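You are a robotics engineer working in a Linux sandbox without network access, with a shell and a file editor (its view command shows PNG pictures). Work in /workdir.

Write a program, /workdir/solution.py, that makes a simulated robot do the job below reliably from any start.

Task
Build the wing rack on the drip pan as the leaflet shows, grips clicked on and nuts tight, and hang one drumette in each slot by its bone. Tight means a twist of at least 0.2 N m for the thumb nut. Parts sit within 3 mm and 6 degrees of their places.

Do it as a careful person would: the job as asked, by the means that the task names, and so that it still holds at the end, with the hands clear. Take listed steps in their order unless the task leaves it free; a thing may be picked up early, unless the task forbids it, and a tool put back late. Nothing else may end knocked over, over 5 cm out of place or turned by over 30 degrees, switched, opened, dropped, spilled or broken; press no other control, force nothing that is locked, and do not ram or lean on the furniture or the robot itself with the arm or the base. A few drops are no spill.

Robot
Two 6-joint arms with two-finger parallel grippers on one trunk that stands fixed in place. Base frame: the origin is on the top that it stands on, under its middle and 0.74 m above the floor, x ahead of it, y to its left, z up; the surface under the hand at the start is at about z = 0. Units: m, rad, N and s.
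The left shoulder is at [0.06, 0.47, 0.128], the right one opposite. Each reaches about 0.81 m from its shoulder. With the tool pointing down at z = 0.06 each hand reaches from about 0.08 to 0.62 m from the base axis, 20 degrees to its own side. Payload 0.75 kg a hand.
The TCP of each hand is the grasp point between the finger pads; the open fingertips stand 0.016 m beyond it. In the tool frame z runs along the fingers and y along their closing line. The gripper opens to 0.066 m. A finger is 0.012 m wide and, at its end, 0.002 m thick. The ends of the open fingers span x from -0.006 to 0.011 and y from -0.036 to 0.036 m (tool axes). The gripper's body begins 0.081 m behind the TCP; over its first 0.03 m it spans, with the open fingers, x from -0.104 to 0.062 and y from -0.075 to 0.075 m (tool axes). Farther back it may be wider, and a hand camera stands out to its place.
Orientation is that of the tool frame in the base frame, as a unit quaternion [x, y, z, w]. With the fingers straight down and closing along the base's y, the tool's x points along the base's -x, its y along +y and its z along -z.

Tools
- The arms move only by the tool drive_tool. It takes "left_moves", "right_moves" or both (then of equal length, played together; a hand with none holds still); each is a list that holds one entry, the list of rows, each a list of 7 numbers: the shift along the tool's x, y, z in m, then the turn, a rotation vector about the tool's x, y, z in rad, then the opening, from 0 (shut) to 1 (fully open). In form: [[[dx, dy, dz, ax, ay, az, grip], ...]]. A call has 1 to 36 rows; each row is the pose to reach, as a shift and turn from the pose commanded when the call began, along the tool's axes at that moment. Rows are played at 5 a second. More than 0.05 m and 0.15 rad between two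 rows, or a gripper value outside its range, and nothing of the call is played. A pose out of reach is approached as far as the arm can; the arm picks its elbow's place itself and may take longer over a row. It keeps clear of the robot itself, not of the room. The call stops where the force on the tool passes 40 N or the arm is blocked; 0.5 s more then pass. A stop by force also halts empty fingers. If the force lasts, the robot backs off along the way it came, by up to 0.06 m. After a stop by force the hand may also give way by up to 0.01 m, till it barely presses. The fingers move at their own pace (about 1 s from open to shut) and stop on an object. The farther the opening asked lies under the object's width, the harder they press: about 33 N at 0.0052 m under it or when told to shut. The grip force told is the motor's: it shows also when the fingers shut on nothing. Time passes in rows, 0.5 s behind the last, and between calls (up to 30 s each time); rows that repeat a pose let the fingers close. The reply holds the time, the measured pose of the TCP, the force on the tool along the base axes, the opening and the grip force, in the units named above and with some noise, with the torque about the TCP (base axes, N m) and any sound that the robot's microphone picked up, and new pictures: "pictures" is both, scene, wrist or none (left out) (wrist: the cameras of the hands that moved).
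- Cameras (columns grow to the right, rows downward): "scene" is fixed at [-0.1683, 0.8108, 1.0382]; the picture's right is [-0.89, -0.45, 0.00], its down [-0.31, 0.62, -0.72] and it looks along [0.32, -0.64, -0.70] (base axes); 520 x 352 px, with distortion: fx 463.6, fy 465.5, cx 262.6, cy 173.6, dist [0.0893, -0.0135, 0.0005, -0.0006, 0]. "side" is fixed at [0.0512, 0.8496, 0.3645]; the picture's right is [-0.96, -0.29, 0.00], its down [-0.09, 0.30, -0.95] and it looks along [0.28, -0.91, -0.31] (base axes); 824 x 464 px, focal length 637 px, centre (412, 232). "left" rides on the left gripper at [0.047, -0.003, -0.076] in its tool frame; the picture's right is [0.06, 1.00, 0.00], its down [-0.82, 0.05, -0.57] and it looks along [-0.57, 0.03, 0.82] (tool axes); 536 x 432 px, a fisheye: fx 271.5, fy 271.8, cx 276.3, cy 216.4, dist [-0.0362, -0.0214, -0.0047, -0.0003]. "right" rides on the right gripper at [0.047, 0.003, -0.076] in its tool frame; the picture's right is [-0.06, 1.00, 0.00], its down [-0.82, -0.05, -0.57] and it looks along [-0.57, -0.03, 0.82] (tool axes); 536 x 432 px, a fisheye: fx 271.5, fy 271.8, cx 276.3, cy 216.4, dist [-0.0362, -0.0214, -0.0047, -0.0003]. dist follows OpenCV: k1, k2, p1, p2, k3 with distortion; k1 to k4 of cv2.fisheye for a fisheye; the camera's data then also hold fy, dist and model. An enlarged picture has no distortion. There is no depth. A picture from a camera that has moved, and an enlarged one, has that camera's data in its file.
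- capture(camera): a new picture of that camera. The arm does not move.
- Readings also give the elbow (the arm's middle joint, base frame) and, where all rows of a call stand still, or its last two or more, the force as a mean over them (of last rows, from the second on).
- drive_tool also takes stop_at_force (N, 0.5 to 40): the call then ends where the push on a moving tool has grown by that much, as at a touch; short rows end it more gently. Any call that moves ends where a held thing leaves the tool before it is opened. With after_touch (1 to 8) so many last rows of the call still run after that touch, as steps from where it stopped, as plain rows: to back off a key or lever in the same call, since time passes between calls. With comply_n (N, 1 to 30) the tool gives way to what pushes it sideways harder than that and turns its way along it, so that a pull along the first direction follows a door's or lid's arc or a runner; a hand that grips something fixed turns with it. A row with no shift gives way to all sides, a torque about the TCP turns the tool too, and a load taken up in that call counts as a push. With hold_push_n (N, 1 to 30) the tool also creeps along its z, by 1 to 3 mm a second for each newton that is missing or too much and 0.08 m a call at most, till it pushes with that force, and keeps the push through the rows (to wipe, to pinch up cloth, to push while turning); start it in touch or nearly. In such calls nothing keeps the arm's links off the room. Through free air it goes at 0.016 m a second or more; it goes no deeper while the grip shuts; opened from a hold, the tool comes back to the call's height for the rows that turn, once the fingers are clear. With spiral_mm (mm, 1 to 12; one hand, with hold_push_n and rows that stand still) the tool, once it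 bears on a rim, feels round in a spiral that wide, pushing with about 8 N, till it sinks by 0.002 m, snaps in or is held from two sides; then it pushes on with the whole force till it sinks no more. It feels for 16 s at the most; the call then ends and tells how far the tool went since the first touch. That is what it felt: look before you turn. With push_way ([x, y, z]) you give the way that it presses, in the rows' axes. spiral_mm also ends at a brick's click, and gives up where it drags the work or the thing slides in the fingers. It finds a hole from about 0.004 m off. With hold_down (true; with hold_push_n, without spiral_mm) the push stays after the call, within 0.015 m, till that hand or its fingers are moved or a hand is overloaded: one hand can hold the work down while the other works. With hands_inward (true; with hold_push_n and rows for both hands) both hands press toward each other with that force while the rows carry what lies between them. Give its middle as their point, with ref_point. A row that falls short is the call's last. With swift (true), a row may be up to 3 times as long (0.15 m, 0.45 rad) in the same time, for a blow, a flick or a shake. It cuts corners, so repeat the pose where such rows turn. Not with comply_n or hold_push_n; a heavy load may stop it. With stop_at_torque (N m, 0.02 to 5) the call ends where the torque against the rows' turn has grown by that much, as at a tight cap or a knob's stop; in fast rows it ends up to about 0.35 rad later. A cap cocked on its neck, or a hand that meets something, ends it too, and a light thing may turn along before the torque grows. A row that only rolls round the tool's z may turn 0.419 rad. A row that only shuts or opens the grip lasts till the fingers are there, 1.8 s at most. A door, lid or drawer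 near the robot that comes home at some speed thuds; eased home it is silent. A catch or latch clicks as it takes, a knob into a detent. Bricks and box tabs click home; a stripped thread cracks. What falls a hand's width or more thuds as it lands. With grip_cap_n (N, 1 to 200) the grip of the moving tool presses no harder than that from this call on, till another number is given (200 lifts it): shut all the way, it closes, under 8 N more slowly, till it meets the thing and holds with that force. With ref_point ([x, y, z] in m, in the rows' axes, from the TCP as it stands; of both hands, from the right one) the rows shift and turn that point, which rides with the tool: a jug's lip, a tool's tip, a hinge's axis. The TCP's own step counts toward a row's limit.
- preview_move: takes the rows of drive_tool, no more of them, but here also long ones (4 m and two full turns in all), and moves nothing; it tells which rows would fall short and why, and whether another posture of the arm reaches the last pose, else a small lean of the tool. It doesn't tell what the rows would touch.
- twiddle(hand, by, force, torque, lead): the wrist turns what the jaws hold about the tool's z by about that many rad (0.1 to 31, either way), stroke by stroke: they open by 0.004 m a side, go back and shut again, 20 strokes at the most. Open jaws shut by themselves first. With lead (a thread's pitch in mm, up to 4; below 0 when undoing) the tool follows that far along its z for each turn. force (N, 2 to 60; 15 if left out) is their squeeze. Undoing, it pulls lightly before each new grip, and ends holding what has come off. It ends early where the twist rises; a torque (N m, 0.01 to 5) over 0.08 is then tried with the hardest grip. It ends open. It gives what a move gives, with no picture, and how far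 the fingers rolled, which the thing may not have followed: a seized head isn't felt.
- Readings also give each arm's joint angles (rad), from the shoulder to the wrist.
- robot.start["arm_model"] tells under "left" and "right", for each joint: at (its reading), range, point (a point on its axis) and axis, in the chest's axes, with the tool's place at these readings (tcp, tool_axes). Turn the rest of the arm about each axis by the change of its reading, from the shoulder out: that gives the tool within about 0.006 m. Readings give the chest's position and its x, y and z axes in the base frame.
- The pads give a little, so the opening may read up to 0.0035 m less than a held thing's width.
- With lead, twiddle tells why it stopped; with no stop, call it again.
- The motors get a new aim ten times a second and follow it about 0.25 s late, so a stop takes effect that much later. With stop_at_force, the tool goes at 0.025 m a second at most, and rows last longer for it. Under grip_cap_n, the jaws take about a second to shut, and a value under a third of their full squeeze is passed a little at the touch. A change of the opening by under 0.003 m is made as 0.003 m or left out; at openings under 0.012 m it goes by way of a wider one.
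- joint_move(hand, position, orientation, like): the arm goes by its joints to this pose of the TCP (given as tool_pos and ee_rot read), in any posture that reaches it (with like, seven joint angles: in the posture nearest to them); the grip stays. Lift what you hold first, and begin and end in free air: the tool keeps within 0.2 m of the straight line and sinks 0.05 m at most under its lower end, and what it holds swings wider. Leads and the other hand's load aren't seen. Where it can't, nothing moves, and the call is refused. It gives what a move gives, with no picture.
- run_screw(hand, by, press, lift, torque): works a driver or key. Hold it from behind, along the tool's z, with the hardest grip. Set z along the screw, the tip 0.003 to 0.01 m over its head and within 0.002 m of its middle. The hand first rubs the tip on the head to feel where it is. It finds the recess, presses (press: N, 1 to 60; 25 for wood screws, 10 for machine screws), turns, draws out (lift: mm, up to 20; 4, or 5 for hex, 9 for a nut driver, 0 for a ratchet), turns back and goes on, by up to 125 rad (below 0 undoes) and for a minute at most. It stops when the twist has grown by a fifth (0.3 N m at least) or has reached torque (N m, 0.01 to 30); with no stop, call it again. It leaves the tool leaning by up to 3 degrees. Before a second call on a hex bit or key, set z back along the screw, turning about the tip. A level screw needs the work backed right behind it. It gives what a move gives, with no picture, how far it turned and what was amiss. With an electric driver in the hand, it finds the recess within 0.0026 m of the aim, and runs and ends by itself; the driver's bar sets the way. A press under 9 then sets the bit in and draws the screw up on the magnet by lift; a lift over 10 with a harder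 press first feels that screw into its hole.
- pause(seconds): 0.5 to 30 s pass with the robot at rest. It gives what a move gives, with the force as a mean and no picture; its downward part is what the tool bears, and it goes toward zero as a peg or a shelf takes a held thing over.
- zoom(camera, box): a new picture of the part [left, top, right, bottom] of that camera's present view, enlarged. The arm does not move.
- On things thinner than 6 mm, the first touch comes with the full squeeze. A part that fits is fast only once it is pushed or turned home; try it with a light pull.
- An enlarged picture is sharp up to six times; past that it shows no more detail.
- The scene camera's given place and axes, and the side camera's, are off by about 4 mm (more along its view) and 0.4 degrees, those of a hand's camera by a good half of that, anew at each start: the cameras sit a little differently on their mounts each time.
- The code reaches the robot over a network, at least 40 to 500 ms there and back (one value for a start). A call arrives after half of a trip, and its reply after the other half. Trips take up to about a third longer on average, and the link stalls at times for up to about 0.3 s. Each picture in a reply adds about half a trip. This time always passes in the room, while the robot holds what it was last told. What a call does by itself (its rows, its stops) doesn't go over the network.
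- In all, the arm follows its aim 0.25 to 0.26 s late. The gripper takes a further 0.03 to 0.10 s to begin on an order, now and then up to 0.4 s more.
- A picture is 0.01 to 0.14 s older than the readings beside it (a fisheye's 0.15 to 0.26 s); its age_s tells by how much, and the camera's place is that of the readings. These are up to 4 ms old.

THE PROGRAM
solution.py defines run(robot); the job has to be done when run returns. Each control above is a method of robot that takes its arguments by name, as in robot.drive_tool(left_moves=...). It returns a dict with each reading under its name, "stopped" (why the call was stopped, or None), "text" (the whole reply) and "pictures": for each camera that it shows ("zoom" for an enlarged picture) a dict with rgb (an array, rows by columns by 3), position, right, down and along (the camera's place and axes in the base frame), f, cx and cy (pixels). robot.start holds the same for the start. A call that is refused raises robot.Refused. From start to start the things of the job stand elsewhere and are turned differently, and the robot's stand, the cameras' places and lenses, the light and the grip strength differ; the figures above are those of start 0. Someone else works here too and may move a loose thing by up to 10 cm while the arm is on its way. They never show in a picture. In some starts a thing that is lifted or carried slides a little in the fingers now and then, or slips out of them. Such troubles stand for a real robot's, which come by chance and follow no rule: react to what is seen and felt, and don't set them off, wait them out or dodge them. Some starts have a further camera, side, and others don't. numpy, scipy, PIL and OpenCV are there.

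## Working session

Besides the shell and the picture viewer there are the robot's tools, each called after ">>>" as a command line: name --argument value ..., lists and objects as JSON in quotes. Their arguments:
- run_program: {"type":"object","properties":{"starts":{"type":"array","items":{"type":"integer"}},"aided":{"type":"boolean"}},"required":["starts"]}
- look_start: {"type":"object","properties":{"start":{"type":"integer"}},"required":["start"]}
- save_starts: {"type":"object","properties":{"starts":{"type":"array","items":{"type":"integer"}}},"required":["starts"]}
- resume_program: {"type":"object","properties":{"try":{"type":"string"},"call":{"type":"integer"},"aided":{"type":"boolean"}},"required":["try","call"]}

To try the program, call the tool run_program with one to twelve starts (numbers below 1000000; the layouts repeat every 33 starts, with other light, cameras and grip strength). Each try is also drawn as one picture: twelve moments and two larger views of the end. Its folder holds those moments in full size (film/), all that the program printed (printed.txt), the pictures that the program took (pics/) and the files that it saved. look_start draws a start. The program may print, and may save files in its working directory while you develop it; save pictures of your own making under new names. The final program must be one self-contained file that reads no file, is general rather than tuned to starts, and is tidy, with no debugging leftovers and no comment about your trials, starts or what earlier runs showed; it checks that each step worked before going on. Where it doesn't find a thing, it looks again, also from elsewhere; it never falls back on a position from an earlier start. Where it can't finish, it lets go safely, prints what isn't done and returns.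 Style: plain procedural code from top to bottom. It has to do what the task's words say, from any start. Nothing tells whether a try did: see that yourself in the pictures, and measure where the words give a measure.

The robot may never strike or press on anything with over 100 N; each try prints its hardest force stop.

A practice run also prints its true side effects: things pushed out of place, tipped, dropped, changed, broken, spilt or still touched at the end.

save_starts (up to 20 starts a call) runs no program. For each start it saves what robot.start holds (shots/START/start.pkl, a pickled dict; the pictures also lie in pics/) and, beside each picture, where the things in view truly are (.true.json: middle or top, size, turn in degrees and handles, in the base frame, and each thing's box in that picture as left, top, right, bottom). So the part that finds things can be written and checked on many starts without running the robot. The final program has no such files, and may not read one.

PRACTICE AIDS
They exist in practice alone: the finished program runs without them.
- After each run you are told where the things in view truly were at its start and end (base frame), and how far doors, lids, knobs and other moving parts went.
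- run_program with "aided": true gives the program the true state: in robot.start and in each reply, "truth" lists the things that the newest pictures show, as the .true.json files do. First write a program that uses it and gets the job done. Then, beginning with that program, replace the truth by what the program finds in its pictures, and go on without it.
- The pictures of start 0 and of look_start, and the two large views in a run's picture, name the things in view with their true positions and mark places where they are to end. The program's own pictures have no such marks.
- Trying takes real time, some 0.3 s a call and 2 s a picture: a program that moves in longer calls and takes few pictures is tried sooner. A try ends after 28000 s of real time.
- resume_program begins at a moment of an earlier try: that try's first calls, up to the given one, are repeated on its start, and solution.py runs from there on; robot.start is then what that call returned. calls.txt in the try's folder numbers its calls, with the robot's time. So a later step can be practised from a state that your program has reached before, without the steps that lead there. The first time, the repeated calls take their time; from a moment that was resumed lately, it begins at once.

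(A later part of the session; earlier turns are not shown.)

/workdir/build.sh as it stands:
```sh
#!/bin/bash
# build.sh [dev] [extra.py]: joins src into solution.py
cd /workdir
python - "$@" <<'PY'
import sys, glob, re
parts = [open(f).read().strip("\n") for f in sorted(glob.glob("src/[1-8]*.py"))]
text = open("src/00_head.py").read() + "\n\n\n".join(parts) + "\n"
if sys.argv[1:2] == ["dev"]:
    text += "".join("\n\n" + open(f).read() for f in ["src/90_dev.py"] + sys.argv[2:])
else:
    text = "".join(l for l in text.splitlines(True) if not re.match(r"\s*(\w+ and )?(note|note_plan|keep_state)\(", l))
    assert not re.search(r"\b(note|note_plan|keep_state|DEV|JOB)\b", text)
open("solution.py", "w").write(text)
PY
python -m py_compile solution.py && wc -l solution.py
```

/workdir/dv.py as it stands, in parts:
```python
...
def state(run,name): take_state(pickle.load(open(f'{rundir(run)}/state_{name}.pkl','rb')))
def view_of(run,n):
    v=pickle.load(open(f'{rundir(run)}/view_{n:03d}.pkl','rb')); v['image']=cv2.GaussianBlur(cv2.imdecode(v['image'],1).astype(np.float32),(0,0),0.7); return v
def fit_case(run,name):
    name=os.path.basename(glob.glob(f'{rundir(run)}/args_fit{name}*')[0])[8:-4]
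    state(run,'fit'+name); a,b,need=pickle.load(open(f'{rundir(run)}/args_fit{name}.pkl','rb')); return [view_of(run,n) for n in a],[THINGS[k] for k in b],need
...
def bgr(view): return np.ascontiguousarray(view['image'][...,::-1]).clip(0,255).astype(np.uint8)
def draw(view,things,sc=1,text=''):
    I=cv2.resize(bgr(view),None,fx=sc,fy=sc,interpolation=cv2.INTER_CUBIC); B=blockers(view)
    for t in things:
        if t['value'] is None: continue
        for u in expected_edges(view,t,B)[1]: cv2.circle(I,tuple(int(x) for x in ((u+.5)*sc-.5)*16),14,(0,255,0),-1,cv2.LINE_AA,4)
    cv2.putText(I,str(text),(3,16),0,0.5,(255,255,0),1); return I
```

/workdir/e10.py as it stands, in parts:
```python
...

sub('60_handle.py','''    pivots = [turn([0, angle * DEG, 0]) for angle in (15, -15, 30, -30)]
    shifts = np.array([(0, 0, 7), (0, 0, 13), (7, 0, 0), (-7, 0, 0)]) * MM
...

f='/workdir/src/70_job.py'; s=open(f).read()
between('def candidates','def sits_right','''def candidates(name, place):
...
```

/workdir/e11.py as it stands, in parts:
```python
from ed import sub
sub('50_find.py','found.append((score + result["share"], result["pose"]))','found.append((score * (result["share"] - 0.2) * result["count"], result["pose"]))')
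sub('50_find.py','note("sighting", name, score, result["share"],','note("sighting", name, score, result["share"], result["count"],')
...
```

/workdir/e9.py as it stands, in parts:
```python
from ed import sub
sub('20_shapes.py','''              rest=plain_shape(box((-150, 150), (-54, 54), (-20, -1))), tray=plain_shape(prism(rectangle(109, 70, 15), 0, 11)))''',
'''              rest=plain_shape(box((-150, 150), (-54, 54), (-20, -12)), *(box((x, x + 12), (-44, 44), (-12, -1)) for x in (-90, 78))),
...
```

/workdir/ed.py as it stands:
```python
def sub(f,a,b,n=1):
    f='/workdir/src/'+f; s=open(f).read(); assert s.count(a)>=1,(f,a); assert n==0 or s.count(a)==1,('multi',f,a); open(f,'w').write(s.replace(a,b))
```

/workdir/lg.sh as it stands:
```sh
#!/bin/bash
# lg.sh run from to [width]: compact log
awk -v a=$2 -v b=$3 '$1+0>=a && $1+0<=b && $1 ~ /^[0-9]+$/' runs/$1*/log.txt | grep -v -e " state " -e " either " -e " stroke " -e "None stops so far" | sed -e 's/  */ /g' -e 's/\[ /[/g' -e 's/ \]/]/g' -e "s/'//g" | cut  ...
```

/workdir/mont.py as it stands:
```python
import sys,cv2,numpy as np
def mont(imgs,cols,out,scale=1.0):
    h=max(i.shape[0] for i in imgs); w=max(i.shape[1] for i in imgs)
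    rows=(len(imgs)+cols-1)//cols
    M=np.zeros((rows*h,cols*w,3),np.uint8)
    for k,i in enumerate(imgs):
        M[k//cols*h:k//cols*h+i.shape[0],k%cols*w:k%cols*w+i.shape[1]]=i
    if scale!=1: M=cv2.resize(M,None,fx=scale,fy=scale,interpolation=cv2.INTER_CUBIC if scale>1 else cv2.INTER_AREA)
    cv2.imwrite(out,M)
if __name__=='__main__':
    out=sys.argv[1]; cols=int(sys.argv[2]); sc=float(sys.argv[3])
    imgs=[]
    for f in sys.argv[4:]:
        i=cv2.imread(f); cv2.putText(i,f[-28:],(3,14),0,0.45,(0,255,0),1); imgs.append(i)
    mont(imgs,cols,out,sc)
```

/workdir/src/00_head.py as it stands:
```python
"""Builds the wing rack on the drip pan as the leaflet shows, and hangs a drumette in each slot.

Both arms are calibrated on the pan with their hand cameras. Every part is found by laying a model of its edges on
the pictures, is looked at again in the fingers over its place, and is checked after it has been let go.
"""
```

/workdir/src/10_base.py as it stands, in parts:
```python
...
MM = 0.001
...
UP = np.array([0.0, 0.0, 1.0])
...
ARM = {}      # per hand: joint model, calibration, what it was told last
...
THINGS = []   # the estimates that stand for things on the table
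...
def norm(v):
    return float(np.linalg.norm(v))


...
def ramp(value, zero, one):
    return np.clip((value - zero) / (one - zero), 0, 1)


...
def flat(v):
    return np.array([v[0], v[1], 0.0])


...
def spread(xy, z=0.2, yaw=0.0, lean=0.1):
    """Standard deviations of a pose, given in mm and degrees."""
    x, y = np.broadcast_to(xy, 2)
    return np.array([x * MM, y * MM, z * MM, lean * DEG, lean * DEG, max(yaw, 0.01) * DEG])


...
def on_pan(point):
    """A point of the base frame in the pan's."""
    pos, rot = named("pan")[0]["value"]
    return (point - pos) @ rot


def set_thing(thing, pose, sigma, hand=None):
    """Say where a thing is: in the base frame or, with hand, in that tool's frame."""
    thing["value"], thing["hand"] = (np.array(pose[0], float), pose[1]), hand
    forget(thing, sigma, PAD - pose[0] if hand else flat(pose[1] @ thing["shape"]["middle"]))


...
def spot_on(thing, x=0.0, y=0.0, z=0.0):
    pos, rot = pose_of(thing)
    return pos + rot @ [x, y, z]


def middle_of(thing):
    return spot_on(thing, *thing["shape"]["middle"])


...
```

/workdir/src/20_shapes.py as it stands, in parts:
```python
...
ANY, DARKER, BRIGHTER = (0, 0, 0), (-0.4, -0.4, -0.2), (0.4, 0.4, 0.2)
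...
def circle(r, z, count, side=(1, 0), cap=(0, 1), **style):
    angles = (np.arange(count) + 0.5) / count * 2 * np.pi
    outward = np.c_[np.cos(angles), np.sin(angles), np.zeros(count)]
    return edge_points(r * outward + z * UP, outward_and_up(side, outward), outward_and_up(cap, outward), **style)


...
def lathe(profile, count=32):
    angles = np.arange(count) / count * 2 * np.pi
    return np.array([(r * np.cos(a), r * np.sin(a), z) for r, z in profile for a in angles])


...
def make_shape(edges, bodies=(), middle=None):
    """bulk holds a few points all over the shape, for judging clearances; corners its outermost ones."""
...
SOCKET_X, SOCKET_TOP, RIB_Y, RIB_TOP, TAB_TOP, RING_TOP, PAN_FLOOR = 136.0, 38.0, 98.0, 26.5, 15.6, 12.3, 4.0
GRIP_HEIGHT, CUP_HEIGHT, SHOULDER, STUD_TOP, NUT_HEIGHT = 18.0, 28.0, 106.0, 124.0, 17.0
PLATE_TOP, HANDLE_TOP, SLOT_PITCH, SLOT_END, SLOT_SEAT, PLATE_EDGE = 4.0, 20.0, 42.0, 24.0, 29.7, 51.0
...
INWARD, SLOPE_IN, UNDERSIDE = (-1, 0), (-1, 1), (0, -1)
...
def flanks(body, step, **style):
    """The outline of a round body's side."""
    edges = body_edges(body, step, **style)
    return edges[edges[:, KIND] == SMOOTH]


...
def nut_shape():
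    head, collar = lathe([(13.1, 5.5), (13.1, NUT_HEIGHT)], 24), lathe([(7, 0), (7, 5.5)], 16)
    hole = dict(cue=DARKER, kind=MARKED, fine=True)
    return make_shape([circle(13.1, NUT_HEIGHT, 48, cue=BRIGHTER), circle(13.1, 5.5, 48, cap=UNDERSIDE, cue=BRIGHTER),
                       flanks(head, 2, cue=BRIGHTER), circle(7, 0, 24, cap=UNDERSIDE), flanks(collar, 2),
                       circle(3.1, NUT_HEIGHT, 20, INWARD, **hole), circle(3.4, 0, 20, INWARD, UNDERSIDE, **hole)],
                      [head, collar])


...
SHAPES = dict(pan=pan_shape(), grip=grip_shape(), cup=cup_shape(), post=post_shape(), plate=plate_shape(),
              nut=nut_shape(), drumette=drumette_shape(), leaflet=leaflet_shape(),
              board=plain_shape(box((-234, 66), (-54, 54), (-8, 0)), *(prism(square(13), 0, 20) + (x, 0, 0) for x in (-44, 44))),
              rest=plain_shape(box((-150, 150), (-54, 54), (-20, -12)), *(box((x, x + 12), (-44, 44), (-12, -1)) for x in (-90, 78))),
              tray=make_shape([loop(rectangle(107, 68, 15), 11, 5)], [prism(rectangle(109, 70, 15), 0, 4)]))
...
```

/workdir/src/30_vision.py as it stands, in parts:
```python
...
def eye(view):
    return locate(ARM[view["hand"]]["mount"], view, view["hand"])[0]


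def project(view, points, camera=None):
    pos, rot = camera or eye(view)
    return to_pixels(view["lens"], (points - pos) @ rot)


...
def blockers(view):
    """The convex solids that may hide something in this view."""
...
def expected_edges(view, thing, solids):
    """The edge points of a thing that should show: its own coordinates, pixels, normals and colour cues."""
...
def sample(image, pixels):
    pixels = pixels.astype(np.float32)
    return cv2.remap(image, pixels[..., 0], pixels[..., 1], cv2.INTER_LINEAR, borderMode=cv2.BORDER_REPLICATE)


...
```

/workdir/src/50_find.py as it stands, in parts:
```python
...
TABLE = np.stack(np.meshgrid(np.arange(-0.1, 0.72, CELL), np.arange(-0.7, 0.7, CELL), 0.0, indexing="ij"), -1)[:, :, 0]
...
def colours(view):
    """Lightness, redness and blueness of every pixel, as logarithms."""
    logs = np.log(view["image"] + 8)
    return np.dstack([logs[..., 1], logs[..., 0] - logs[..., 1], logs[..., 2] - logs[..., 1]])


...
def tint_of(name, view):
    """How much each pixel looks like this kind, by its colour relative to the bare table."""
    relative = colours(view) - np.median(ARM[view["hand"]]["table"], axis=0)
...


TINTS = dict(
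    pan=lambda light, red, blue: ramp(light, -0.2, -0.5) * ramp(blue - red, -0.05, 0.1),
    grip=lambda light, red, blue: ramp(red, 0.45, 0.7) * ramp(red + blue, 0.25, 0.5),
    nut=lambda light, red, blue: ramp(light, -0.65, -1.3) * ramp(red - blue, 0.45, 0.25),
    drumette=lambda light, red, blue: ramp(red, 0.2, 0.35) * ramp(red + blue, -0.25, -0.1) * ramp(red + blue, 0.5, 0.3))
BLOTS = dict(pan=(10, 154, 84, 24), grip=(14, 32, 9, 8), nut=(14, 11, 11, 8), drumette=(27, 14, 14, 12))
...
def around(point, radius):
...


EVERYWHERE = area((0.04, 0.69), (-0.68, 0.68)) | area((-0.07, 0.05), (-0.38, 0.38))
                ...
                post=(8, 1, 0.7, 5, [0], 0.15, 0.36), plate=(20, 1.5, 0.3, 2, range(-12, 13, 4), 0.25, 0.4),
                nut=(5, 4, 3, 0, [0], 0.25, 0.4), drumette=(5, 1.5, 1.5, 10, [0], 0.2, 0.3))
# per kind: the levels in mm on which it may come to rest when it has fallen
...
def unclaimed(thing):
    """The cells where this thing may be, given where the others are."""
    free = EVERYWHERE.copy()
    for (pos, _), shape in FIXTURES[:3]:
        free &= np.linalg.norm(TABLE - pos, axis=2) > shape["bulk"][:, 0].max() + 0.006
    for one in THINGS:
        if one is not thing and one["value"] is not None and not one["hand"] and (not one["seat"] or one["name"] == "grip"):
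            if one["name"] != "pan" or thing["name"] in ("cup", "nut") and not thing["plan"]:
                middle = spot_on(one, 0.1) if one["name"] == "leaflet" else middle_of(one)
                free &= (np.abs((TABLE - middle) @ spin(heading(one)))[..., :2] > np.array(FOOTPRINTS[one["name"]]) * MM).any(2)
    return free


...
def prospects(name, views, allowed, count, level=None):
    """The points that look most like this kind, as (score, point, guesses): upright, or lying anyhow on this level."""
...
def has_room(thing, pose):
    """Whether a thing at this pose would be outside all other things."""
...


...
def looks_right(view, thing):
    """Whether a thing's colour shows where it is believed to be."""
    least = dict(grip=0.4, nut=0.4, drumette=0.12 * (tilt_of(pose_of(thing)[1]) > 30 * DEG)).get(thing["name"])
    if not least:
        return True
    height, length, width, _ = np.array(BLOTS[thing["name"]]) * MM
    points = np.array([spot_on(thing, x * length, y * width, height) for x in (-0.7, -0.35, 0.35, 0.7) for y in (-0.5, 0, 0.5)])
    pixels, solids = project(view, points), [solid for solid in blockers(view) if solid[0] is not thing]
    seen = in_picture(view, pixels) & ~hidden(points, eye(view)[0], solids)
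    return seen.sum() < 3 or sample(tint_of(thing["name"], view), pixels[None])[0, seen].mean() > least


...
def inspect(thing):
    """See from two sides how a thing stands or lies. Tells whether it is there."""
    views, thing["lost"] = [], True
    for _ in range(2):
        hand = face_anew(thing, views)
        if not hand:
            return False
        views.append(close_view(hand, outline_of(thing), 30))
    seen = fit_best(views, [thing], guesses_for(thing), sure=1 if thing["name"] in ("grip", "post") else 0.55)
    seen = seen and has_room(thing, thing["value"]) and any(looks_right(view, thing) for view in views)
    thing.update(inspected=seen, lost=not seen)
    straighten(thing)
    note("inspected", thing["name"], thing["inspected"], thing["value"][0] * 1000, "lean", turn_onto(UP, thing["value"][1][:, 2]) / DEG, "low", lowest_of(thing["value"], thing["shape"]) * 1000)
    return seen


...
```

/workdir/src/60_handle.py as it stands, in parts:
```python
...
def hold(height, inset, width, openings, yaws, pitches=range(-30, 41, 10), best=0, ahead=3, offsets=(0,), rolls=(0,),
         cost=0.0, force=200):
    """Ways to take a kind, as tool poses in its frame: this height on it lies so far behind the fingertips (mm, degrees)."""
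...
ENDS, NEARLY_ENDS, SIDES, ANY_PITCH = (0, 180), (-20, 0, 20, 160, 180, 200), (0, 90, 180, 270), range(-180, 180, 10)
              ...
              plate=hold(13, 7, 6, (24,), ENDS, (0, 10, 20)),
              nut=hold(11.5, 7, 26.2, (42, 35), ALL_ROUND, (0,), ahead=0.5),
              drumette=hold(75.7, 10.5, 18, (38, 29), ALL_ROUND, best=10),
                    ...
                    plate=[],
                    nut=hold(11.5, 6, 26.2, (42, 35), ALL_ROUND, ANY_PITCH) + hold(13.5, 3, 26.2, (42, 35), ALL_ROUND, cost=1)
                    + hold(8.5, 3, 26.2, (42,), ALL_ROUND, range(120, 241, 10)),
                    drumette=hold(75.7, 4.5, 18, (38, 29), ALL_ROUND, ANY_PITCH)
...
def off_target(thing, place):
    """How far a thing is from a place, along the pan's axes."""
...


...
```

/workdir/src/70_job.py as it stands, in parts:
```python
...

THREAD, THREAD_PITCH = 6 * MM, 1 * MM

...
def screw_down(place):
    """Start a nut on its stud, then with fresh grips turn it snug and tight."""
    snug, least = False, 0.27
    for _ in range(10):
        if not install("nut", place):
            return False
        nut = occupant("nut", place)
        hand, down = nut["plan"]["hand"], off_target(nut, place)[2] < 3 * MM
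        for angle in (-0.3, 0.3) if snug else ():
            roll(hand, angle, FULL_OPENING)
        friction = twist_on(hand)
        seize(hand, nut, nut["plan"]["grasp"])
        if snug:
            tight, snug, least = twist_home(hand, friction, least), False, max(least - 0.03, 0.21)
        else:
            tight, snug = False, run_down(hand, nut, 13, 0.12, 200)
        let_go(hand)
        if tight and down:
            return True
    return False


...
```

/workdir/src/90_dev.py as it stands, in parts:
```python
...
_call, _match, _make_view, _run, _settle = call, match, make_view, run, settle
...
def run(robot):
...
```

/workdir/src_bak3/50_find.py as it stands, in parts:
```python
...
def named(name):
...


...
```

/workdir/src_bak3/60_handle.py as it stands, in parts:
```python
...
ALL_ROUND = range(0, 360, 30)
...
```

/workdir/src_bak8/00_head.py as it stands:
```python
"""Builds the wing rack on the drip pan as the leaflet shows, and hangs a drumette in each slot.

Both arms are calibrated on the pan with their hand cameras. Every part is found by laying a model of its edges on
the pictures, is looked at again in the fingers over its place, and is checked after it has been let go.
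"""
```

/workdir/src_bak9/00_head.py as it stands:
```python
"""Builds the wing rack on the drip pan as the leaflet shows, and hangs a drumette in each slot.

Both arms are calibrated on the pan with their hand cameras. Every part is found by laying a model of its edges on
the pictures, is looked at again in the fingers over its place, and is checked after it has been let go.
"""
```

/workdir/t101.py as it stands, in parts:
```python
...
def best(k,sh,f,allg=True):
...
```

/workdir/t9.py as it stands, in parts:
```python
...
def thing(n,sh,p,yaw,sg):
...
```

```bash
cd /workdir && cat > /tmp/p.py <<'EOF'
from ed import sub
sub('20_shapes.py', '28.0, 106.0, 124.0, 17.0', '28.0, 106.0, 124.0, 16.0')
sub('20_shapes.py', '''    head, collar = lathe([(13.1, 5.5), (13.1, NUT_HEIGHT)], 24), lathe([(7, 0), (7, 5.5)], 16)''',
'''    head, collar = lathe([(13.15, 5), (13.15, NUT_HEIGHT)], 24), lathe([(8, 0), (8, 5)], 16)''')
sub('20_shapes.py', '''    return make_shape([circle(13.1, NUT_HEIGHT, 48, cue=BRIGHTER), circle(13.1, 5.5, 48, cap=UNDERSIDE, cue=BRIGHTER),
                       flanks(head, 2, cue=BRIGHTER), circle(7, 0, 24, cap=UNDERSIDE), flanks(collar, 2),
                       circle(3.1, NUT_HEIGHT, 20, INWARD, **hole), circle(3.4, 0, 20, INWARD, UNDERSIDE, **hole)],''',
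'''    return make_shape([circle(13.15, NUT_HEIGHT, 48, cue=BRIGHTER), circle(13.15, 5, 48, cap=UNDERSIDE, cue=BRIGHTER),
                       flanks(head, 2, cue=BRIGHTER), circle(8, 0, 24, cap=UNDERSIDE), flanks(collar, 2),
                       circle(3.3, NUT_HEIGHT, 20, INWARD, **hole), circle(2.9, 0, 20, INWARD, UNDERSIDE, **hole)],''')
sub('60_handle.py', 'nut=hold(11.5, 7, 26.2', 'nut=hold(10.7, 7, 26.2')
sub('60_handle.py', 'nut=hold(11.5, 6, 26.2, (42, 35), ALL_ROUND, ANY_PITCH) + hold(13.5, 3,', 'nut=hold(10.7, 6, 26.2, (42, 35), ALL_ROUND, ANY_PITCH) + hold(12.7, 3,')
sub('60_handle.py', '+ hold(8.5, 3, 26.2', '+ hold(8, 3, 26.2')
sub('70_job.py', 'THREAD, THREAD_PITCH = 6 * MM', 'THREAD, THREAD_PITCH = 6.7 * MM')
EOF
PYTHONPATH=. python /tmp/p.py; cat > t105.py <<'EOF'
import dv
from dv import *
rows=[]
for log in sorted(glob.glob('runs/04[123]*/log.txt')):
    L=open(log).read().split('\n'); run=log.split('/')[1]
    for i,l in enumerate(L[:-1]):
        w=l.split()
        if len(w)>5 and w[2]=='fit' and w[4]=='nut' and 'inspected' not in L[i+1]:
            views,T,need=fit_case(run,w[3]); t=T[0]
            if t['hand']: continue
            t['shape']=SHAPES['nut']; res=dv._match(views,T,np.zeros(len(T))); view=views[0]
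            height, length, width, _ = np.array(BLOTS['nut']) * MM
            pts=np.array([spot_on(t, x * length, y * width, height) for x in (-0.7, -0.35, 0.35, 0.7) for y in (-0.5, 0, 0.5)])
            px=project(view,pts); rel=sample(colours(view).astype(np.float32),px[None])[0]-np.median(ARM[view["hand"]]["table"], axis=0)
            rows.append((float(sample(tint_of('nut',view),px[None]).mean()),run[4:],w[3],bool(t['seat']),float(w[5]),res[0]['share'],np.median(rel,0),(off_target(t,t['seat'])*1000 if t['seat'] else t['value'][0]*1000)[2]))
rows.sort(key=lambda r:r[0])
for r in rows[:16]: print('%.2f'%r[0],*r[1:5],'%.2f'%r[5],r[6],'%.1f'%r[7])
print(len(rows)); print('lowest shares',sorted((round(r[5],2),r[4],r[1],r[2]) for r in rows)[:10])
print('seated z',np.percentile([r[7] for r in rows if r[3]],[0,10,25,50,75,90,100]))
EOF
timeout 560 python t105.py
```

```text
0.01 start244 073_84 False 0.0 0.00 [-0.11  0.01 -0.04] 0.3
0.24 start248 082_93 False 0.41 0.55 [-0.79  0.02  0.04] 1.1
0.30 start247 008_48 False 0.72 0.73 [-0.67  0.1  -0.13] 7.5
0.31 start248 087_95 False 0.39 0.58 [-0.86  0.02  0.04] 1.0
0.54 start241 133_105 False 0.37 0.49 [-1.    0.01  0.06] 9.7
0.59 start196 021_48 False 0.68 0.68 [-1.26  0.09 -0.08] 8.9
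0.63 start224 086_94 True 0.6 0.64 [-1.06  0.    0.06] 1.0
0.64 start241 080_91 False 0.34 0.49 [-1.07  0.02  0.06] 9.9
0.66 start243 006_48 False 0.72 0.73 [-1.35  0.09 -0.12] 7.7
0.67 start249 006_48 False 0.75 0.76 [-1.36  0.04  0.01] 6.4
0.68 start245 082_93 False 0.45 0.62 [-1.07  0.02  0.06] 8.6
0.69 start221 080_91 False 0.43 0.51 [-1.1   0.02  0.03] 1.9
0.73 start241 123_101 False 0.36 0.52 [-1.12  0.01  0.05] 9.8
0.73 start245 075_86 False 0.42 0.55 [-1.12  0.02  0.04] 0.6
0.73 start219 075_86 False 0.44 0.60 [-1.13  0.02  0.03] 4.2
0.75 start242 078_89 False 0.4 0.54 [-1.14  0.02  0.03] 10.9
250
lowest shares [(np.float64(0.0), 0.0, 'start244', '073_84'), (np.float64(0.42), 0.4, 'start223', '090_101'), (np.float64(0.43), 0.42, 'start248', '006_48'), (np.float64(0.49), 0.34, 'start241', '080_91'), (np.float64(0.49), 0.37, 'start241', '133_105'), (np.float64(0.5), 0.37, 'start241', '128_103'), (np.float64(0.5), 0.47, 'start224', '095_103'), (np.float64(0.51), 0.43, 'start221', '080_91'), (np.float64(0.51), 0.48, 'start248', '079_90'), (np.float64(0.51), 0.51, 'start221', '078_89')]
seated z [0.23 0.65 1.06 1.66 2.19 2.62 3.24]
```

```bash
cd /workdir && cat > /tmp/p.py <<'EOF'
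from ed import sub
sub('50_find.py', 'least = dict(grip=0.4, nut=0.4, drumette', 'least = dict(grip=0.4, nut=0.1, drumette')
sub('70_job.py', 'off_target(nut, place)[2] < 3 * MM', 'off_target(nut, place)[2] < 3.8 * MM')
sub('50_find.py', '''    seen = seen and has_room(thing, thing["value"]) and any(looks_right(view, thing) for view in views)
''', '''    seen = (seen and has_room(thing, thing["value"]) and any(looks_right(view, thing) for view in views)
            and sum(len(expected_edges(view, thing, blockers(view))[0]) for view in views) > 70)
''')
EOF
PYTHONPATH=. python /tmp/p.py; ./lg.sh 042_start239 399 480 150 | grep -v "best nut" | head -50; python - <<'EOF'
import pickle
c=pickle.load(open('/workdir/nutcases.pkl','rb')); print(c[116],c[119],c[113])
EOF
```

```text
 399 901.7 DROP nut [207.9 -111.7 169.6] on pan [-45.4 -64.1 169.6]
 401 904.8 TROUBLE injected drop
 409 918.5 sighting nut 0.53 0.41 128 [111.2 -84.5 24.5] lean [-98.3 -7.7 0.]
 409 918.5 sighting nut 0.43 0.47 180 [203.6 -144.9 17.5] lean [-75.4 -6.1 0.]
 409 918.5 sighting nut 0.43 0.36 114 [154.6 -44.4 9.] lean [67.8 -10.9 0.]
 409 918.5 sighting nut 0.56 0.52 91 [296.1 -105.5 119.2] lean [-3.9 54.8 0.]
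 409 918.5 sighting nut 0.46 0.41 88 [239.4 -126.5 123.8] lean [97.1 -5.1 0.]
 409 918.5 sighting nut 0.42 0.31 198 [156.4 -151.1 125.5] lean [-89.5 -7.6 0.]
 413 933.5 fit 094_96 nut 0.25 d[0. 0. 0.] r[0. 0. 0.] REJECTED
 413 933.5 inspected nut False [202.8 -136. 6.2] lean [0. 0. 0.] low 6.22
 417 944.9 fit 096_97 nut 0.14 d[0. 0. 0.] r[0. 0. 0.] REJECTED
 417 944.9 inspected nut False [303.7 -105. 111.6] lean [0. 0. 0.] low 111.63
 421 958.5 fit 098_98 nut 0.29 d[0. 0. 0.] r[0. 0. 0.] REJECTED
 421 958.5 inspected nut False [110.5 -75.4 9.] lean [0. 0. 0.] low 8.97
 425 973.0 sighting nut 0.46 0.41 249 [153.3 -125.9 12.6] lean [87.9 8.3 -0.]
 425 973.0 sighting nut 0.44 0.40 153 [110.1 -77.9 16.1] lean [-90.7 -3.8 0.]
 425 973.0 sighting nut 0.42 0.43 252 [203.6 -122.4 13.] lean [88.5 9. -0.]
 425 973.0 sighting nut 0.44 0.28 172 [299.7 -99.1 119.1] lean [1.9 41.4 -0.]
 425 973.0 sighting nut 0.37 0.27 256 [252.6 -114.9 123.3] lean [-70.1 -6. 0.]
 425 973.0 sighting nut 0.32 0.30 273 [183.1 -113.4 115.1] lean [1.6 65. -0.]
 429 992.3 fit 102_99 nut 0.30 d[0. 0. 0.] r[0. 0. 0.] REJECTED
 429 992.3 inspected nut False [204.5 -131.6 2.] lean [0. 0. 0.] low 2.00
 433 1004.8 fit 104_100 nut 0.22 d[0. 0. 0.] r[0. 0. 0.] REJECTED
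 433 1004.8 inspected nut False [154.2 -135.1 2.] lean [0. 0. -0.] low 2.00
 437 1017.5 fit 106_101 nut 0.35 d[0. 0. 0.] r[0. 0. 0.] REJECTED
 437 1017.5 inspected nut False [109.7 -68.7 2.8] lean [0. 0. 0.] low 2.79
 447 1043.2 sighting nut 0.47 0.39 173 [108.4 -80.3 12.2] lean [-84.3 -0.2 0.]
 447 1043.2 sighting nut 0.44 0.38 284 [390. -91.3 5.9] lean [27.2 39. -0.]
 447 1043.2 sighting nut 0.43 0.46 177 [391.8 -58.7 4.5] lean [-5.9 61.9 0.]
 447 1043.2 sighting nut 0.49 0.25 234 [282.8 -188. 115.6] lean [-4. 31.5 0.]
 447 1043.2 sighting nut 0.46 0.29 211 [198. -193.9 129.2] lean [-164.7 47.7 0.]
 447 1043.2 sighting nut 0.46 0.29 209 [174. 84.2 112.5] lean [-8.2 -6.5 0.]
 451 1060.9 fit 112_102 nut 0.20 d[0. 0. 0.] r[0. 0. 0.] REJECTED
 451 1060.9 inspected nut False [395.6 -95.2 2.] lean [0. 0. 0.] low 2.00
 455 1072.2 fit 114_103 nut 0.27 d[0. 0. 0.] r[0. 0. 0.] REJECTED
 455 1072.2 inspected nut False [399.9 -57.9 2.] lean [0. 0. 0.] low 2.00
('042_start239', '186_118', 0.24, False) ('042_start239', '194_121', 0.21, False) ('042_start239', '178_115', 0.15, False)
```

```bash
cd /workdir && cat > t106.py <<'EOF'
import dv
from dv import *
run='042_start239'
views,(t,),_=fit_case(run,'186_118'); t['shape']=SHAPES['nut']; p0=t['value'][0]; best=None
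for dx in (-10,0,10):
  for dy in (-10,0,10):
    set_thing(t,(flat(p0)+[dx*MM,dy*MM,0.004],np.eye(3)),spread(5,3,0,0.3)); r=dv._match(views,[t])[0]
    if not best or r['share']>best['share']: best=r
print(best['share'],best['pose'][0]*1000,on_pan(best['pose'][0])*1000)
t['value']=best['pose']; ims=[cv2.resize(draw(dict(v,image=255*(v['image']/255)**.6),[t]),(402,324)) for v in views]
for n in (91,92,99,100,107,108,109,110):
    v=view_of(run,n); I=bgr(dict(v,image=255*(v['image']/255)**.6)); u=project(v,best['pose'][0]+0.012*UP); cv2.circle(I,tuple(int(x) for x in u),26,(0,255,0),1); ims.append(cv2.resize(I,(402,324)))
mont(ims,4,'v/a.png',1)
EOF
python t106.py
```

```text
0.4999861941898455 [204.5  -69.7    5.05] [-46.02 -21.54   5.18]
```

View /workdir/v/a.png

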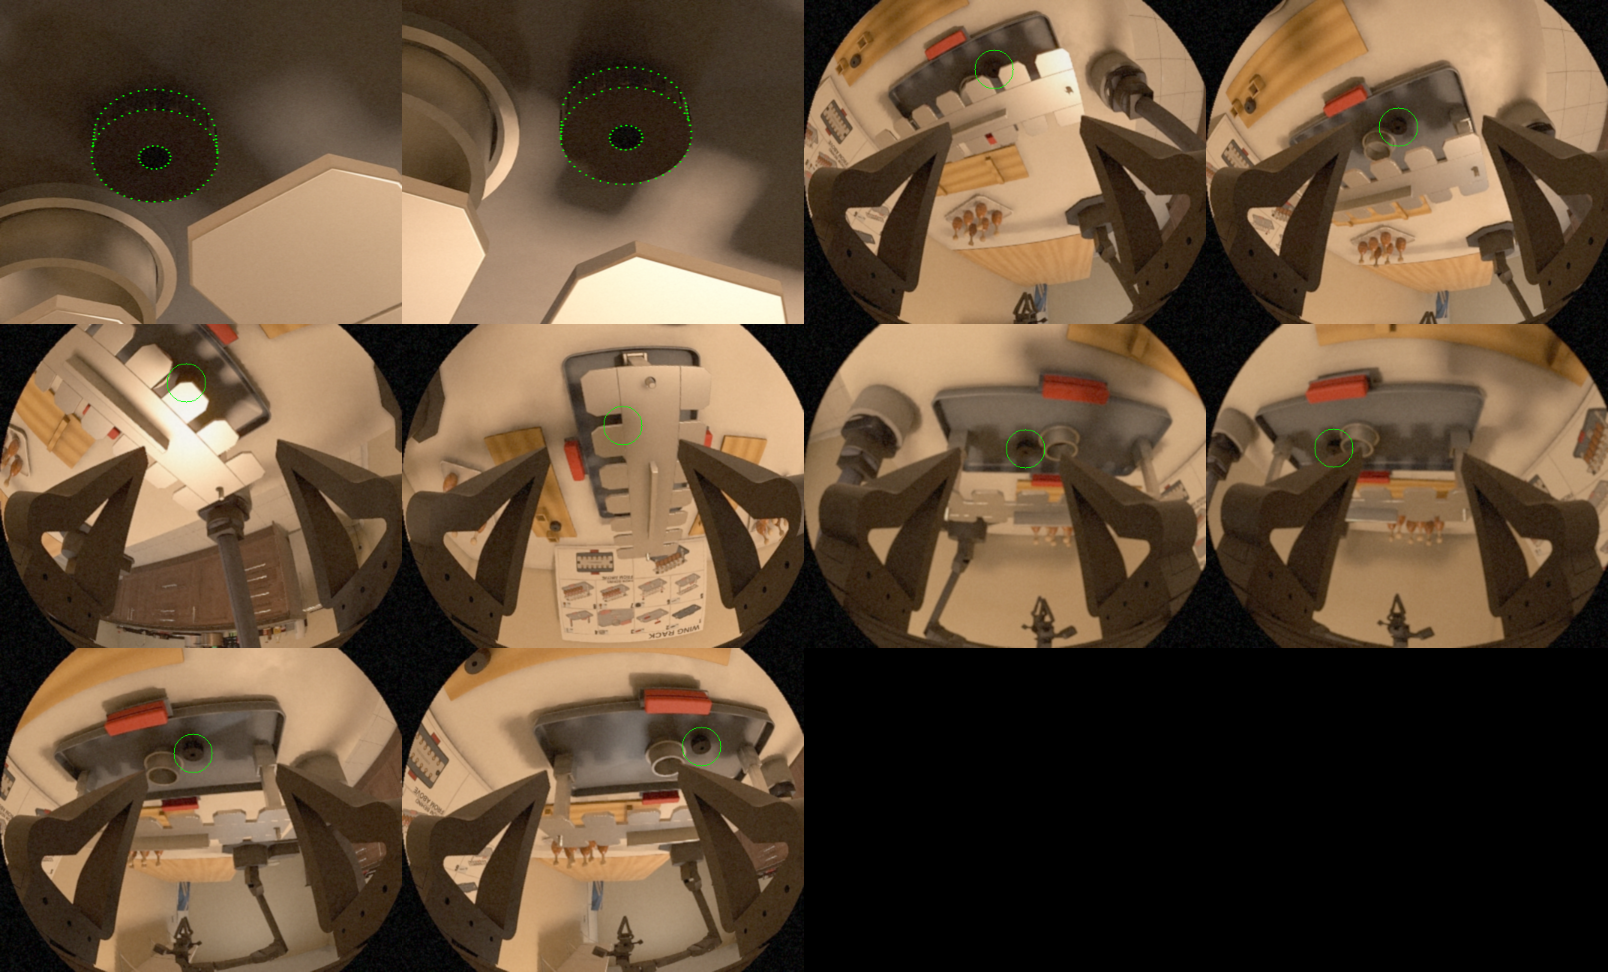

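```bash
cd /workdir && cat > t107.py <<'EOF'
import dv
from dv import *
G=dv.__dict__
CASES=[('042_start239','186_118',[91,92],(204.5,-69.7),0.14),('042_start239','186_118',[91,92,99,100],(204.5,-69.7),0.2),('042_start239','186_118',[107,108,109,110],(204.5,-69.7),0.2),
       ('043_start248','104_101',[93,94,101,102],(54,-327),0.3),('043_start248','086_94',[83,84],(110,-237),0.14),('043_start241','084_92',[81,82],(353,-167),0.14),
       ('043_start248','072_83',list(range(1,29)),(515.7,-289.6),9),('042_start233','070',list(range(1,29)),(441.9,-237.1),9),('043_start244','077_85',[74,75],(443.7,-287.7),0.14)]
def run_all(label):
    print('==',label)
    for run,fitn,ns,xy,rad in CASES:
        views,(t,),_=fit_case(run,fitn); views=[view_of(run,n) for n in ns]; p=np.array([*xy,0])*MM
        if rad>1:
            for o in THINGS: 
                o['seat']=None; o['value']=o['home'] if o['name']!='nut' or o is not t else None
        t.update(value=None,shape=SHAPES['nut']); t0=time.time()
        P=prospects('nut',views,around(p,rad)&unclaimed(t),8,4)
        print(run[9:],len(ns),' '.join('%.2f%s'%(s,'*' if norm(flat(q-p))<0.013 else '') for s,q,_ in P),'t%.1f'%(time.time()-t0),flush=True)
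if __name__=='__main__':
    run_all('now')
    old=TINTS['nut']
    TINTS['nut']=lambda light,red,blue: ramp(light,-0.3,-2.2)*ramp(red-blue,0.45,0.25); run_all('wide')
    def local(light,red,blue):
        top=cv2.morphologyEx(cv2.GaussianBlur(light,(0,0),1.5),cv2.MORPH_CLOSE,cv2.getStructuringElement(cv2.MORPH_ELLIPSE,(45,45)))
        return ramp(light-top,-0.15,-0.6)*ramp(light,-0.5,-1.0)*ramp(red-blue,0.45,0.25)
    TINTS['nut']=local; run_all('tophat')
    TINTS['nut']=old; b=BLOTS.pop('nut'); run_all('outline')
EOF
timeout 560 python t107.py
```

```text
== now
239 2 0.53 0.43 0.43 0.41 0.41 0.35 0.34 0.34 t0.2
239 4 0.46 0.45 0.44 0.43 0.42 0.42 0.40 0.38 t0.3
239 4 0.47 0.44 0.43 0.42 0.42 0.41 0.41 0.40 t0.3
248 4 0.78* 0.52 0.42 0.39 0.35 0.33 0.32 0.32 t0.3
248 2 0.40 0.40 0.40* t0.2
241 2 0.74* 0.42 0.41 0.40 0.35 t0.2
248 28 0.56* t1.2
233 28 0.50* t1.1
244 2 0.87* t0.2
== wide
239 2 0.38* 0.27 t0.2
239 4 0.42 0.41* 0.25 t0.3
239 4 0.40 0.33* 0.29 0.26 0.26 0.26 t0.3
248 4 0.48* t0.3
248 2  t0.2
241 2 0.33* t0.2
248 28 0.27* t1.3
233 28 0.27* t1.2
244 2 0.46* t0.2
== tophat
239 2 0.53 0.52* 0.45 0.44 0.35 0.34 0.33 0.29 t0.3
239 4 0.51* 0.51 0.49 0.49 0.47 0.46 0.44 0.39 t0.5
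239 4 0.56 0.50 0.49* 0.46 0.45 0.45 0.42 0.42 t0.5
248 4 0.80* 0.51 0.35 0.33 t0.5
248 2 0.83* t0.3
241 2 0.85* 0.35 t0.3
248 28 0.62* t2.2
233 28 0.57* t2.1
244 2 0.88* t0.3
== outline
239 2 0.35* 0.30 0.27 0.26 t5.0
239 4 0.35* 0.34 0.33 0.32 0.31 0.30 0.30 0.27 t8.9
239 4 0.37* 0.30 0.29 0.29 0.27 0.27 0.27 0.25 t8.9
248 4 0.58* 0.30 0.30 0.29 0.27 0.27 t9.7
248 2 0.44* 0.35 0.30 0.28 t3.9
241 2 0.30 0.28* 0.28 0.26 0.25 t5.0
248 28 0.40* 0.38 0.35 0.34 0.33 0.32 0.31 0.30 t50.6
233 28 0.34 0.31 0.31 0.29 0.29 0.29 0.29 0.27 t51.4
244 2 0.56* t4.9
```

```bash
cd /workdir && cat > t108.py <<'EOF'
from t107 import *
def mk(base,k=41,op=7,d=(-0.45,-0.9)):
    def local(light,red,blue):
        s=cv2.morphologyEx(light,cv2.MORPH_CLOSE,np.ones((op,op))) if op else cv2.GaussianBlur(light,(0,0),1.5)
        depth=cv2.morphologyEx(s,cv2.MORPH_BLACKHAT,np.ones((k,k)))
        return (base+(1-base)*ramp(depth,0.1,0.5))*ramp(light,*d)*ramp(red-blue,0.45,0.25)
    return local
V=dict(now=TINTS['nut'],a=mk(0.3),b=mk(0.3,op=0),c=mk(0.3,k=33),d=mk(0.2,k=37,op=9))
if __name__=='__main__':
    for k,f in V.items():
        if k!='now': TINTS['nut']=f; run_all(k)
EOF
timeout 560 python t108.py
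```

```text
== a
239 2 0.53 0.45 0.40 0.39 0.38 0.37 0.35 0.33 t0.3
239 4 0.51 0.49 0.49 0.42 0.39 0.39 0.39 0.38 t0.3
239 4 0.52 0.45 0.45 0.43 0.43 0.43 0.43 0.43 t0.3
248 4 0.78* 0.54 0.40 0.35 0.33 0.30 0.29 0.28 t0.3
248 2 0.89* 0.38 0.33 0.31 0.26 t0.2
241 2 0.85* 0.46 0.42 0.39 0.33 0.32 0.27 t0.2
248 28 0.62* t1.3
233 28 0.59* 0.31 0.27 0.25 t1.3
244 2 0.87* 0.34 0.28 t0.2
== b
239 2 0.53 0.47 0.41 0.40 0.39 0.38 0.36 0.34 t0.2
239 4 0.52 0.51 0.49 0.44 0.43 0.41 0.39 0.39 t0.3
239 4 0.52 0.45 0.44 0.44 0.43 0.43 0.43 0.42 t0.3
248 4 0.78* 0.54 0.40 0.35 0.33 0.29 0.29 0.27 t0.3
248 2 0.89* 0.39 0.37 0.30 0.26 t0.2
241 2 0.85* 0.44 0.44 0.43 0.39 0.32 t0.2
248 28 0.63* t1.2
233 28 0.59* 0.33 0.26 0.25 t1.2
244 2 0.87* 0.34 0.28 t0.2
== c
239 2 0.54 0.41* 0.40 0.39 0.34 0.32 0.30 0.29 t0.2
239 4 0.52 0.49 0.47 0.44 0.43 0.43* 0.38 0.35 t0.3
239 4 0.53 0.48 0.45 0.45 0.43 0.42 0.42 0.42 t0.3
248 4 0.78* 0.53 0.35 0.33 0.32 0.28 0.27 t0.3
248 2 0.89* 0.34 0.31 0.25 t0.2
241 2 0.85* 0.44 0.43 0.32 t0.2
248 28 0.61* t1.2
233 28 0.59* 0.27 0.26 0.25 t1.2
244 2 0.87* 0.34 0.29 t0.2
== d
239 2 0.53 0.44 0.40* 0.38 0.37 0.33 0.32 0.29 t0.2
239 4 0.52 0.49 0.48 0.42 0.41* 0.41 0.40 0.35 t0.3
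239 4 0.53 0.49 0.44 0.43 0.43* 0.42 0.41 0.41 t0.3
248 4 0.79* 0.54 0.40 0.35 0.30 0.27 0.27 t0.3
248 2 0.89* 0.32 0.30 0.27 0.26 t0.2
241 2 0.85* 0.45 0.35 0.32 0.26 t0.2
248 28 0.58* t1.2
233 28 0.58* 0.28 0.26 t1.2
244 2 0.87* 0.33 0.29 t0.2
```

```bash
cd /workdir && cat > /tmp/p.py <<'EOF'
from ed import sub
sub('50_find.py', '''    for one in THINGS:
        if one is not thing and one["value"] is not None and not one["hand"] and (not one["seat"] or one["name"] == "grip"):
''', '''    if thing["name"] == "nut":
        free &= np.abs((np.abs(on_pan(TABLE))[..., :2] - (0.151, 0.081)).max(2)) > 0.012
    for one in THINGS:
        loose = not one["seat"] or one["name"] in ("grip", "post")
        if one is not thing and one["value"] is not None and not one["hand"] and loose:
''')
EOF
PYTHONPATH=. python /tmp/p.py; cat > t108.py <<'EOF'
from t107 import *
def local(light,red,blue):
    top=cv2.morphologyEx(cv2.GaussianBlur(light,(0,0),1.5),cv2.MORPH_CLOSE,cv2.getStructuringElement(cv2.MORPH_ELLIPSE,(45,45)))
    return ramp(light-top,-0.15,-0.6)*ramp(light,-0.5,-1.0)*ramp(red-blue,0.45,0.25)
V=dict(now=TINTS['nut'],tophat=local,
  two=lambda light,red,blue: (0.55*ramp(light,-0.5,-1.0)+0.45*ramp(light,-1.3,-2.1))*ramp(red-blue,0.45,0.25),
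  wide=lambda light,red,blue: ramp(light,-0.3,-2.0)*ramp(red-blue,0.45,0.25))
if __name__=='__main__':
    for k,f in V.items():
        TINTS['nut']=f; run_all(k)
EOF
timeout 560 python t108.py
```

```text
== now
239 2 0.46 0.43 0.41 0.37 0.35 0.34 0.33 0.32 t0.2
239 4 0.42 0.41 0.40 0.40 0.37 0.34 0.34 0.33 t0.3
239 4 0.38 0.36* 0.35 0.35 0.33 0.33 0.32 0.30 t0.3
248 4 0.78* 0.49 0.39 0.35 0.33 0.32 0.30 t0.3
248 2 0.40 0.40* t0.2
241 2 0.74* 0.35 0.33 t0.2
248 28 0.56* t1.2
233 28 0.50* t1.1
244 2 0.87* t0.2
== tophat
239 2 0.52* 0.45 0.44 0.43 0.35 0.34 0.33 0.29 t0.3
239 4 0.51* 0.49 0.46 0.43 0.42 0.40 0.34 0.34 t0.5
239 4 0.49* 0.46 0.43 0.42 0.41 0.36 0.30 0.27 t0.5
248 4 0.80* 0.46 0.34 0.33 t0.5
248 2 0.83* t0.3
241 2 0.85* 0.30 t0.3
248 28 0.62* t2.0
233 28 0.57* t2.0
244 2 0.88* t0.3
== two
239 2 0.37* 0.27 t0.2
239 4 0.39* 0.31 0.26 t0.3
239 4 0.32* 0.29 0.26 0.25 t0.3
248 4 0.55* t0.3
248 2 0.38* t0.2
241 2 0.40* t0.2
248 28 0.32* t1.1
233 28 0.31* t1.1
244 2 0.50* t0.2
== wide
239 2 0.36* 0.29 0.26 0.25 t0.2
239 4 0.39* 0.33 0.29 0.28 0.27 t0.3
239 4 0.36* 0.30 0.29 0.26 t0.3
248 4 0.55* 0.25 t0.3
248 2 0.27* t0.2
241 2 0.40* t0.2
248 28 0.32* t1.1
233 28 0.32* t1.1
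244 2 0.54* t0.2
```

```bash
cd /workdir && cat > /tmp/p.py <<'EOF'
from ed import sub
sub('50_find.py', '''    nut=lambda light, red, blue: ramp(light, -0.65, -1.3) * ramp(red - blue, 0.45, 0.25),''',
 '''    nut=lambda light, red, blue: (0.55 * ramp(light, -0.5, -1) + 0.45 * ramp(light, -1.3, -2.1)) * ramp(red - blue, 0.45, 0.25),''')
sub('50_find.py', 'nut=(5, 4, 3, 0, [0], 0.25, 0.4)', 'nut=(5, 4, 3, 0, [0], 0.12, 0.4)')
sub('50_find.py', 'grip=0.4, nut=0.1,', 'grip=0.4, nut=0.18,')
EOF
PYTHONPATH=. python /tmp/p.py; cat > t109.py <<'EOF'
import dv
from dv import *
runs=[r.split('/')[1] for r in sorted(glob.glob('runs/037*')+glob.glob('runs/038*')+glob.glob('runs/04[123]*'))][int(sys.argv[1])::2]
for run in runs:
    state(run,'finding_the_parts'); views=[view_of(run,n) for n in range(1,29)]; N=named('nut'); P0=[t['value'] and middle_of(t) for t in N]
    for t in N+named('cup'): t['value']=None
    P=prospects('nut',views,EVERYWHERE&unclaimed(N[0]),5)
    print(run[9:],' '.join('%.2f%s'%(s,'*' if min(norm(flat(q-p)) for p in P0 if p is not None)<0.013 else '') for s,q,_ in P),end=' | ',flush=True)
EOF
(timeout 560 python t109.py 0 > /tmp/a.txt 2>&1 &  timeout 560 python t109.py 1 > /tmp/b.txt 2>&1; wait); cat /tmp/a.txt /tmp/b.txt
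```

```text
133 0.43* 0.34* 0.13 | 135 0.43* 0.41* 0.14 0.13 0.13 | 137 0.43* 0.38* 0.14 0.14 0.13 | 148 0.39* 0.37* 0.15 0.13 | 150 0.38* 0.36* 0.15 0.12 | 171 0.43* 0.38* 0.20 0.14 0.13 | Traceback (most recent call last):
  File "/workdir/t109.py", line 5, in <module>
    state(run,'finding_the_parts'); views=[view_of(run,n) for n in range(1,29)]; N=named('nut'); P0=[t['value'] and middle_of(t) for t in N]
    ~~~~~^^^^^^^^^^^^^^^^^^^^^^^^^
  File "/workdir/dv.py", line 8, in state
    def state(run,name): take_state(pickle.load(open(f'{rundir(run)}/state_{name}.pkl','rb')))
                                                ~~~~^^^^^^^^^^^^^^^^^^^^^^^^^^^^^^^^^^^^^^^^
FileNotFoundError: [Errno 2] No such file or directory: '/workdir/runs/038_start174/state_finding_the_parts.pkl'
134 0.32* 0.31* 0.13 | 136 0.45* 0.34* 0.12 | 139 0.45* 0.44* 0.13 0.12 | 149 0.47* 0.33* 0.14 | 156 0.39* 0.37* 0.21 0.13 0.13 | 173 0.42* 0.41* 0.16 | 175 0.39* 0.30* 0.14 0.12 | 177 0.37* 0.35* 0.14 0.13 0.13 | 179 0.39* 0.38* 0.15 0.12 | 184 0.45* 0.34* 0.14 | 195 0.44* 0.38* 0.14 | 197 0.45* 0.41* 0.15 | 220 0.45* 0.37* 0.14 0.13 0.13 | 223 0.44* 0.39* 0.18 | 226 0.40* 0.24* 0.23 0.13 0.13 | 232 0.40* 0.29* | 234 0.38* 0.37* 0.13 0.13 0.13 | 236 0.41* 0.36* 0.14 0.13 0.13 | 238 0.43* 0.43* 0.18 0.12 0.12 | 240 0.44* 0.41* 0.13 0.13 0.12 | 242 0.46* 0.41* 0.14 0.14 | 244 0.42* 0.40* 0.13 0.13 0.12 | 246 0.43* 0.34* 0.13 0.13 0.13 | 248 0.45* 0.32* 0.17 | 
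```

```bash
cd /workdir && sed -i 's/(0.55 \* ramp(light, -0.5, -1) + 0.45 \* ramp(light, -1.3, -2.1))/(0.65 * ramp(light, -0.6, -1.1) + 0.35 * ramp(light, -1.4, -2))/; s/nut=(5, 4, 3, 0, \[0\], 0.12, 0.4)/nut=(5, 4, 3, 0, [0], 0.18, 0.4)/; s/grip=0.4, nut=0.18,/grip=0.4, nut=0.12,/' src/50_find.py && sed -i "s/^for run in runs:/for run in [r for r in runs if os.path.exists(f'runs\/{r}\/state_finding_the_parts.pkl')]:/" t109.py && (timeout 560 python t109.py 0 > /tmp/a.txt 2>&1 &  timeout 560 python t109.py 1 > /tmp/b.txt 2>&1; wait); cat /tmp/a.txt /tmp/b.txt; echo; python t107.py | head -10
```

```text
133 0.49* 0.38* | 135 0.47* 0.45* | 137 0.48* 0.42* | 148 0.45* 0.41* | 150 0.45* 0.40* | 171 0.48* 0.43* 0.21 | 176 0.51* 0.45* | 178 0.47* 0.44* | 180 0.41* 0.32* | 194 0.49* 0.44* | 196 0.49* 0.40* 0.21 | 219 0.51* 0.42* | 221 0.58* 0.43* | 224 0.45* 0.43* | 231 0.52* 0.40* | 233 0.37* 0.35* | 235 0.52* 0.45* | 237 0.47* 0.45* | 239 0.50* 0.47* | 241 0.46* 0.31* | 243 0.48* 0.46* | 245 0.42* 0.42* | 247 0.45* 0.43* 0.19 | 249 0.45* 0.34* | 134 0.36* 0.35* | 136 0.50* 0.38* | 139 0.50* 0.49* | 149 0.52* 0.38* | 156 0.44* 0.41* 0.21 | 173 0.46* 0.46* | 175 0.43* 0.34* | 177 0.40* 0.40* | 179 0.43* 0.43* | 184 0.50* 0.38* | 195 0.48* 0.44* | 197 0.50* 0.46* | 220 0.50* 0.42* | 223 0.48* 0.45* 0.19 | 226 0.46* 0.28* 0.24 | 232 0.46* 0.33* | 234 0.43* 0.42* | 236 0.46* 0.41* | 238 0.49* 0.48* 0.19 | 240 0.49* 0.47* | 242 0.52* 0.47* | 244 0.47* 0.44* | 246 0.48* 0.37* | 248 0.50* 0.37* | 
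== now
239 2 0.35* 0.28 0.26 0.25 0.20 0.20 0.19 t0.3
239 4 0.38* 0.32 0.28 0.26 0.25 0.24 0.22 0.20 t0.3
239 4 0.35* 0.30 0.27 0.26 0.22 0.21 0.21 0.18 t0.3
248 4 0.61* 0.29 0.22 0.20 0.19 t0.3
248 2 0.37* t0.2
241 2 0.49* 0.23 0.22 0.22 t0.2
248 28 0.37* t1.2
233 28 0.35* t1.3
244 2 0.56* t0.2Traceback (most recent call last):
  File "/workdir/t107.py", line 20, in <module>
    TINTS['nut']=lambda light,red,blue: ramp(light,-0.3,-2.2)*ramp(red-blue,0.45,0.25); run_all('wide')
                                                                                        ~~~~~~~^^^^^^^^
  File "/workdir/t107.py", line 16, in run_all
    print(run[9:],len(ns),' '.join('%.2f%s'%(s,'*' if norm(flat(q-p))<0.013 else '') for s,q,_ in P),'t%.1f'%(time.time()-t0),flush=True)
    ~~~~~^^^^^^^^^^^^^^^^^^^^^^^^^^^^^^^^^^^^^^^^^^^^^^^^^^^^^^^^^^^^^^^^^^^^^^^^^^^^^^^^^^^^^^^^^^^^^^^^^^^^^^^^^^^^^^^^^^^^^^^^^^^^^^^^
BrokenPipeError: [Errno 32] Broken pipe
Exception ignored on flushing sys.stdout:
BrokenPipeError: [Errno 32] Broken pipe
```

```bash
cd /workdir && cat > y.py <<'EOF'
_steps0 = steps


def steps():
    return [s for s in _steps0() if "drumette" not in s[0]]
EOF
echo " 445  855.5 state fit104_101" >> runs/043_start248/log.txt; echo " 413  933.5 state fit094_96" >> runs/042_start239/log.txt; sed -n '444,447p' runs/043_start248/calls.txt | cut -c1-150; sed -n '412,415p' runs/042_start239/calls.txt | cut -c1-150; ./build.sh dev y.py
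```

```text
444 855.5 s drive_tool
445 855.6 s zoom
446 863.6 s drive_tool
447 863.6 s zoom
412 933.5 s drive_tool
413 933.9 s zoom
414 940.0 s drive_tool
415 940.4 s zoom
2584 solution.py
```

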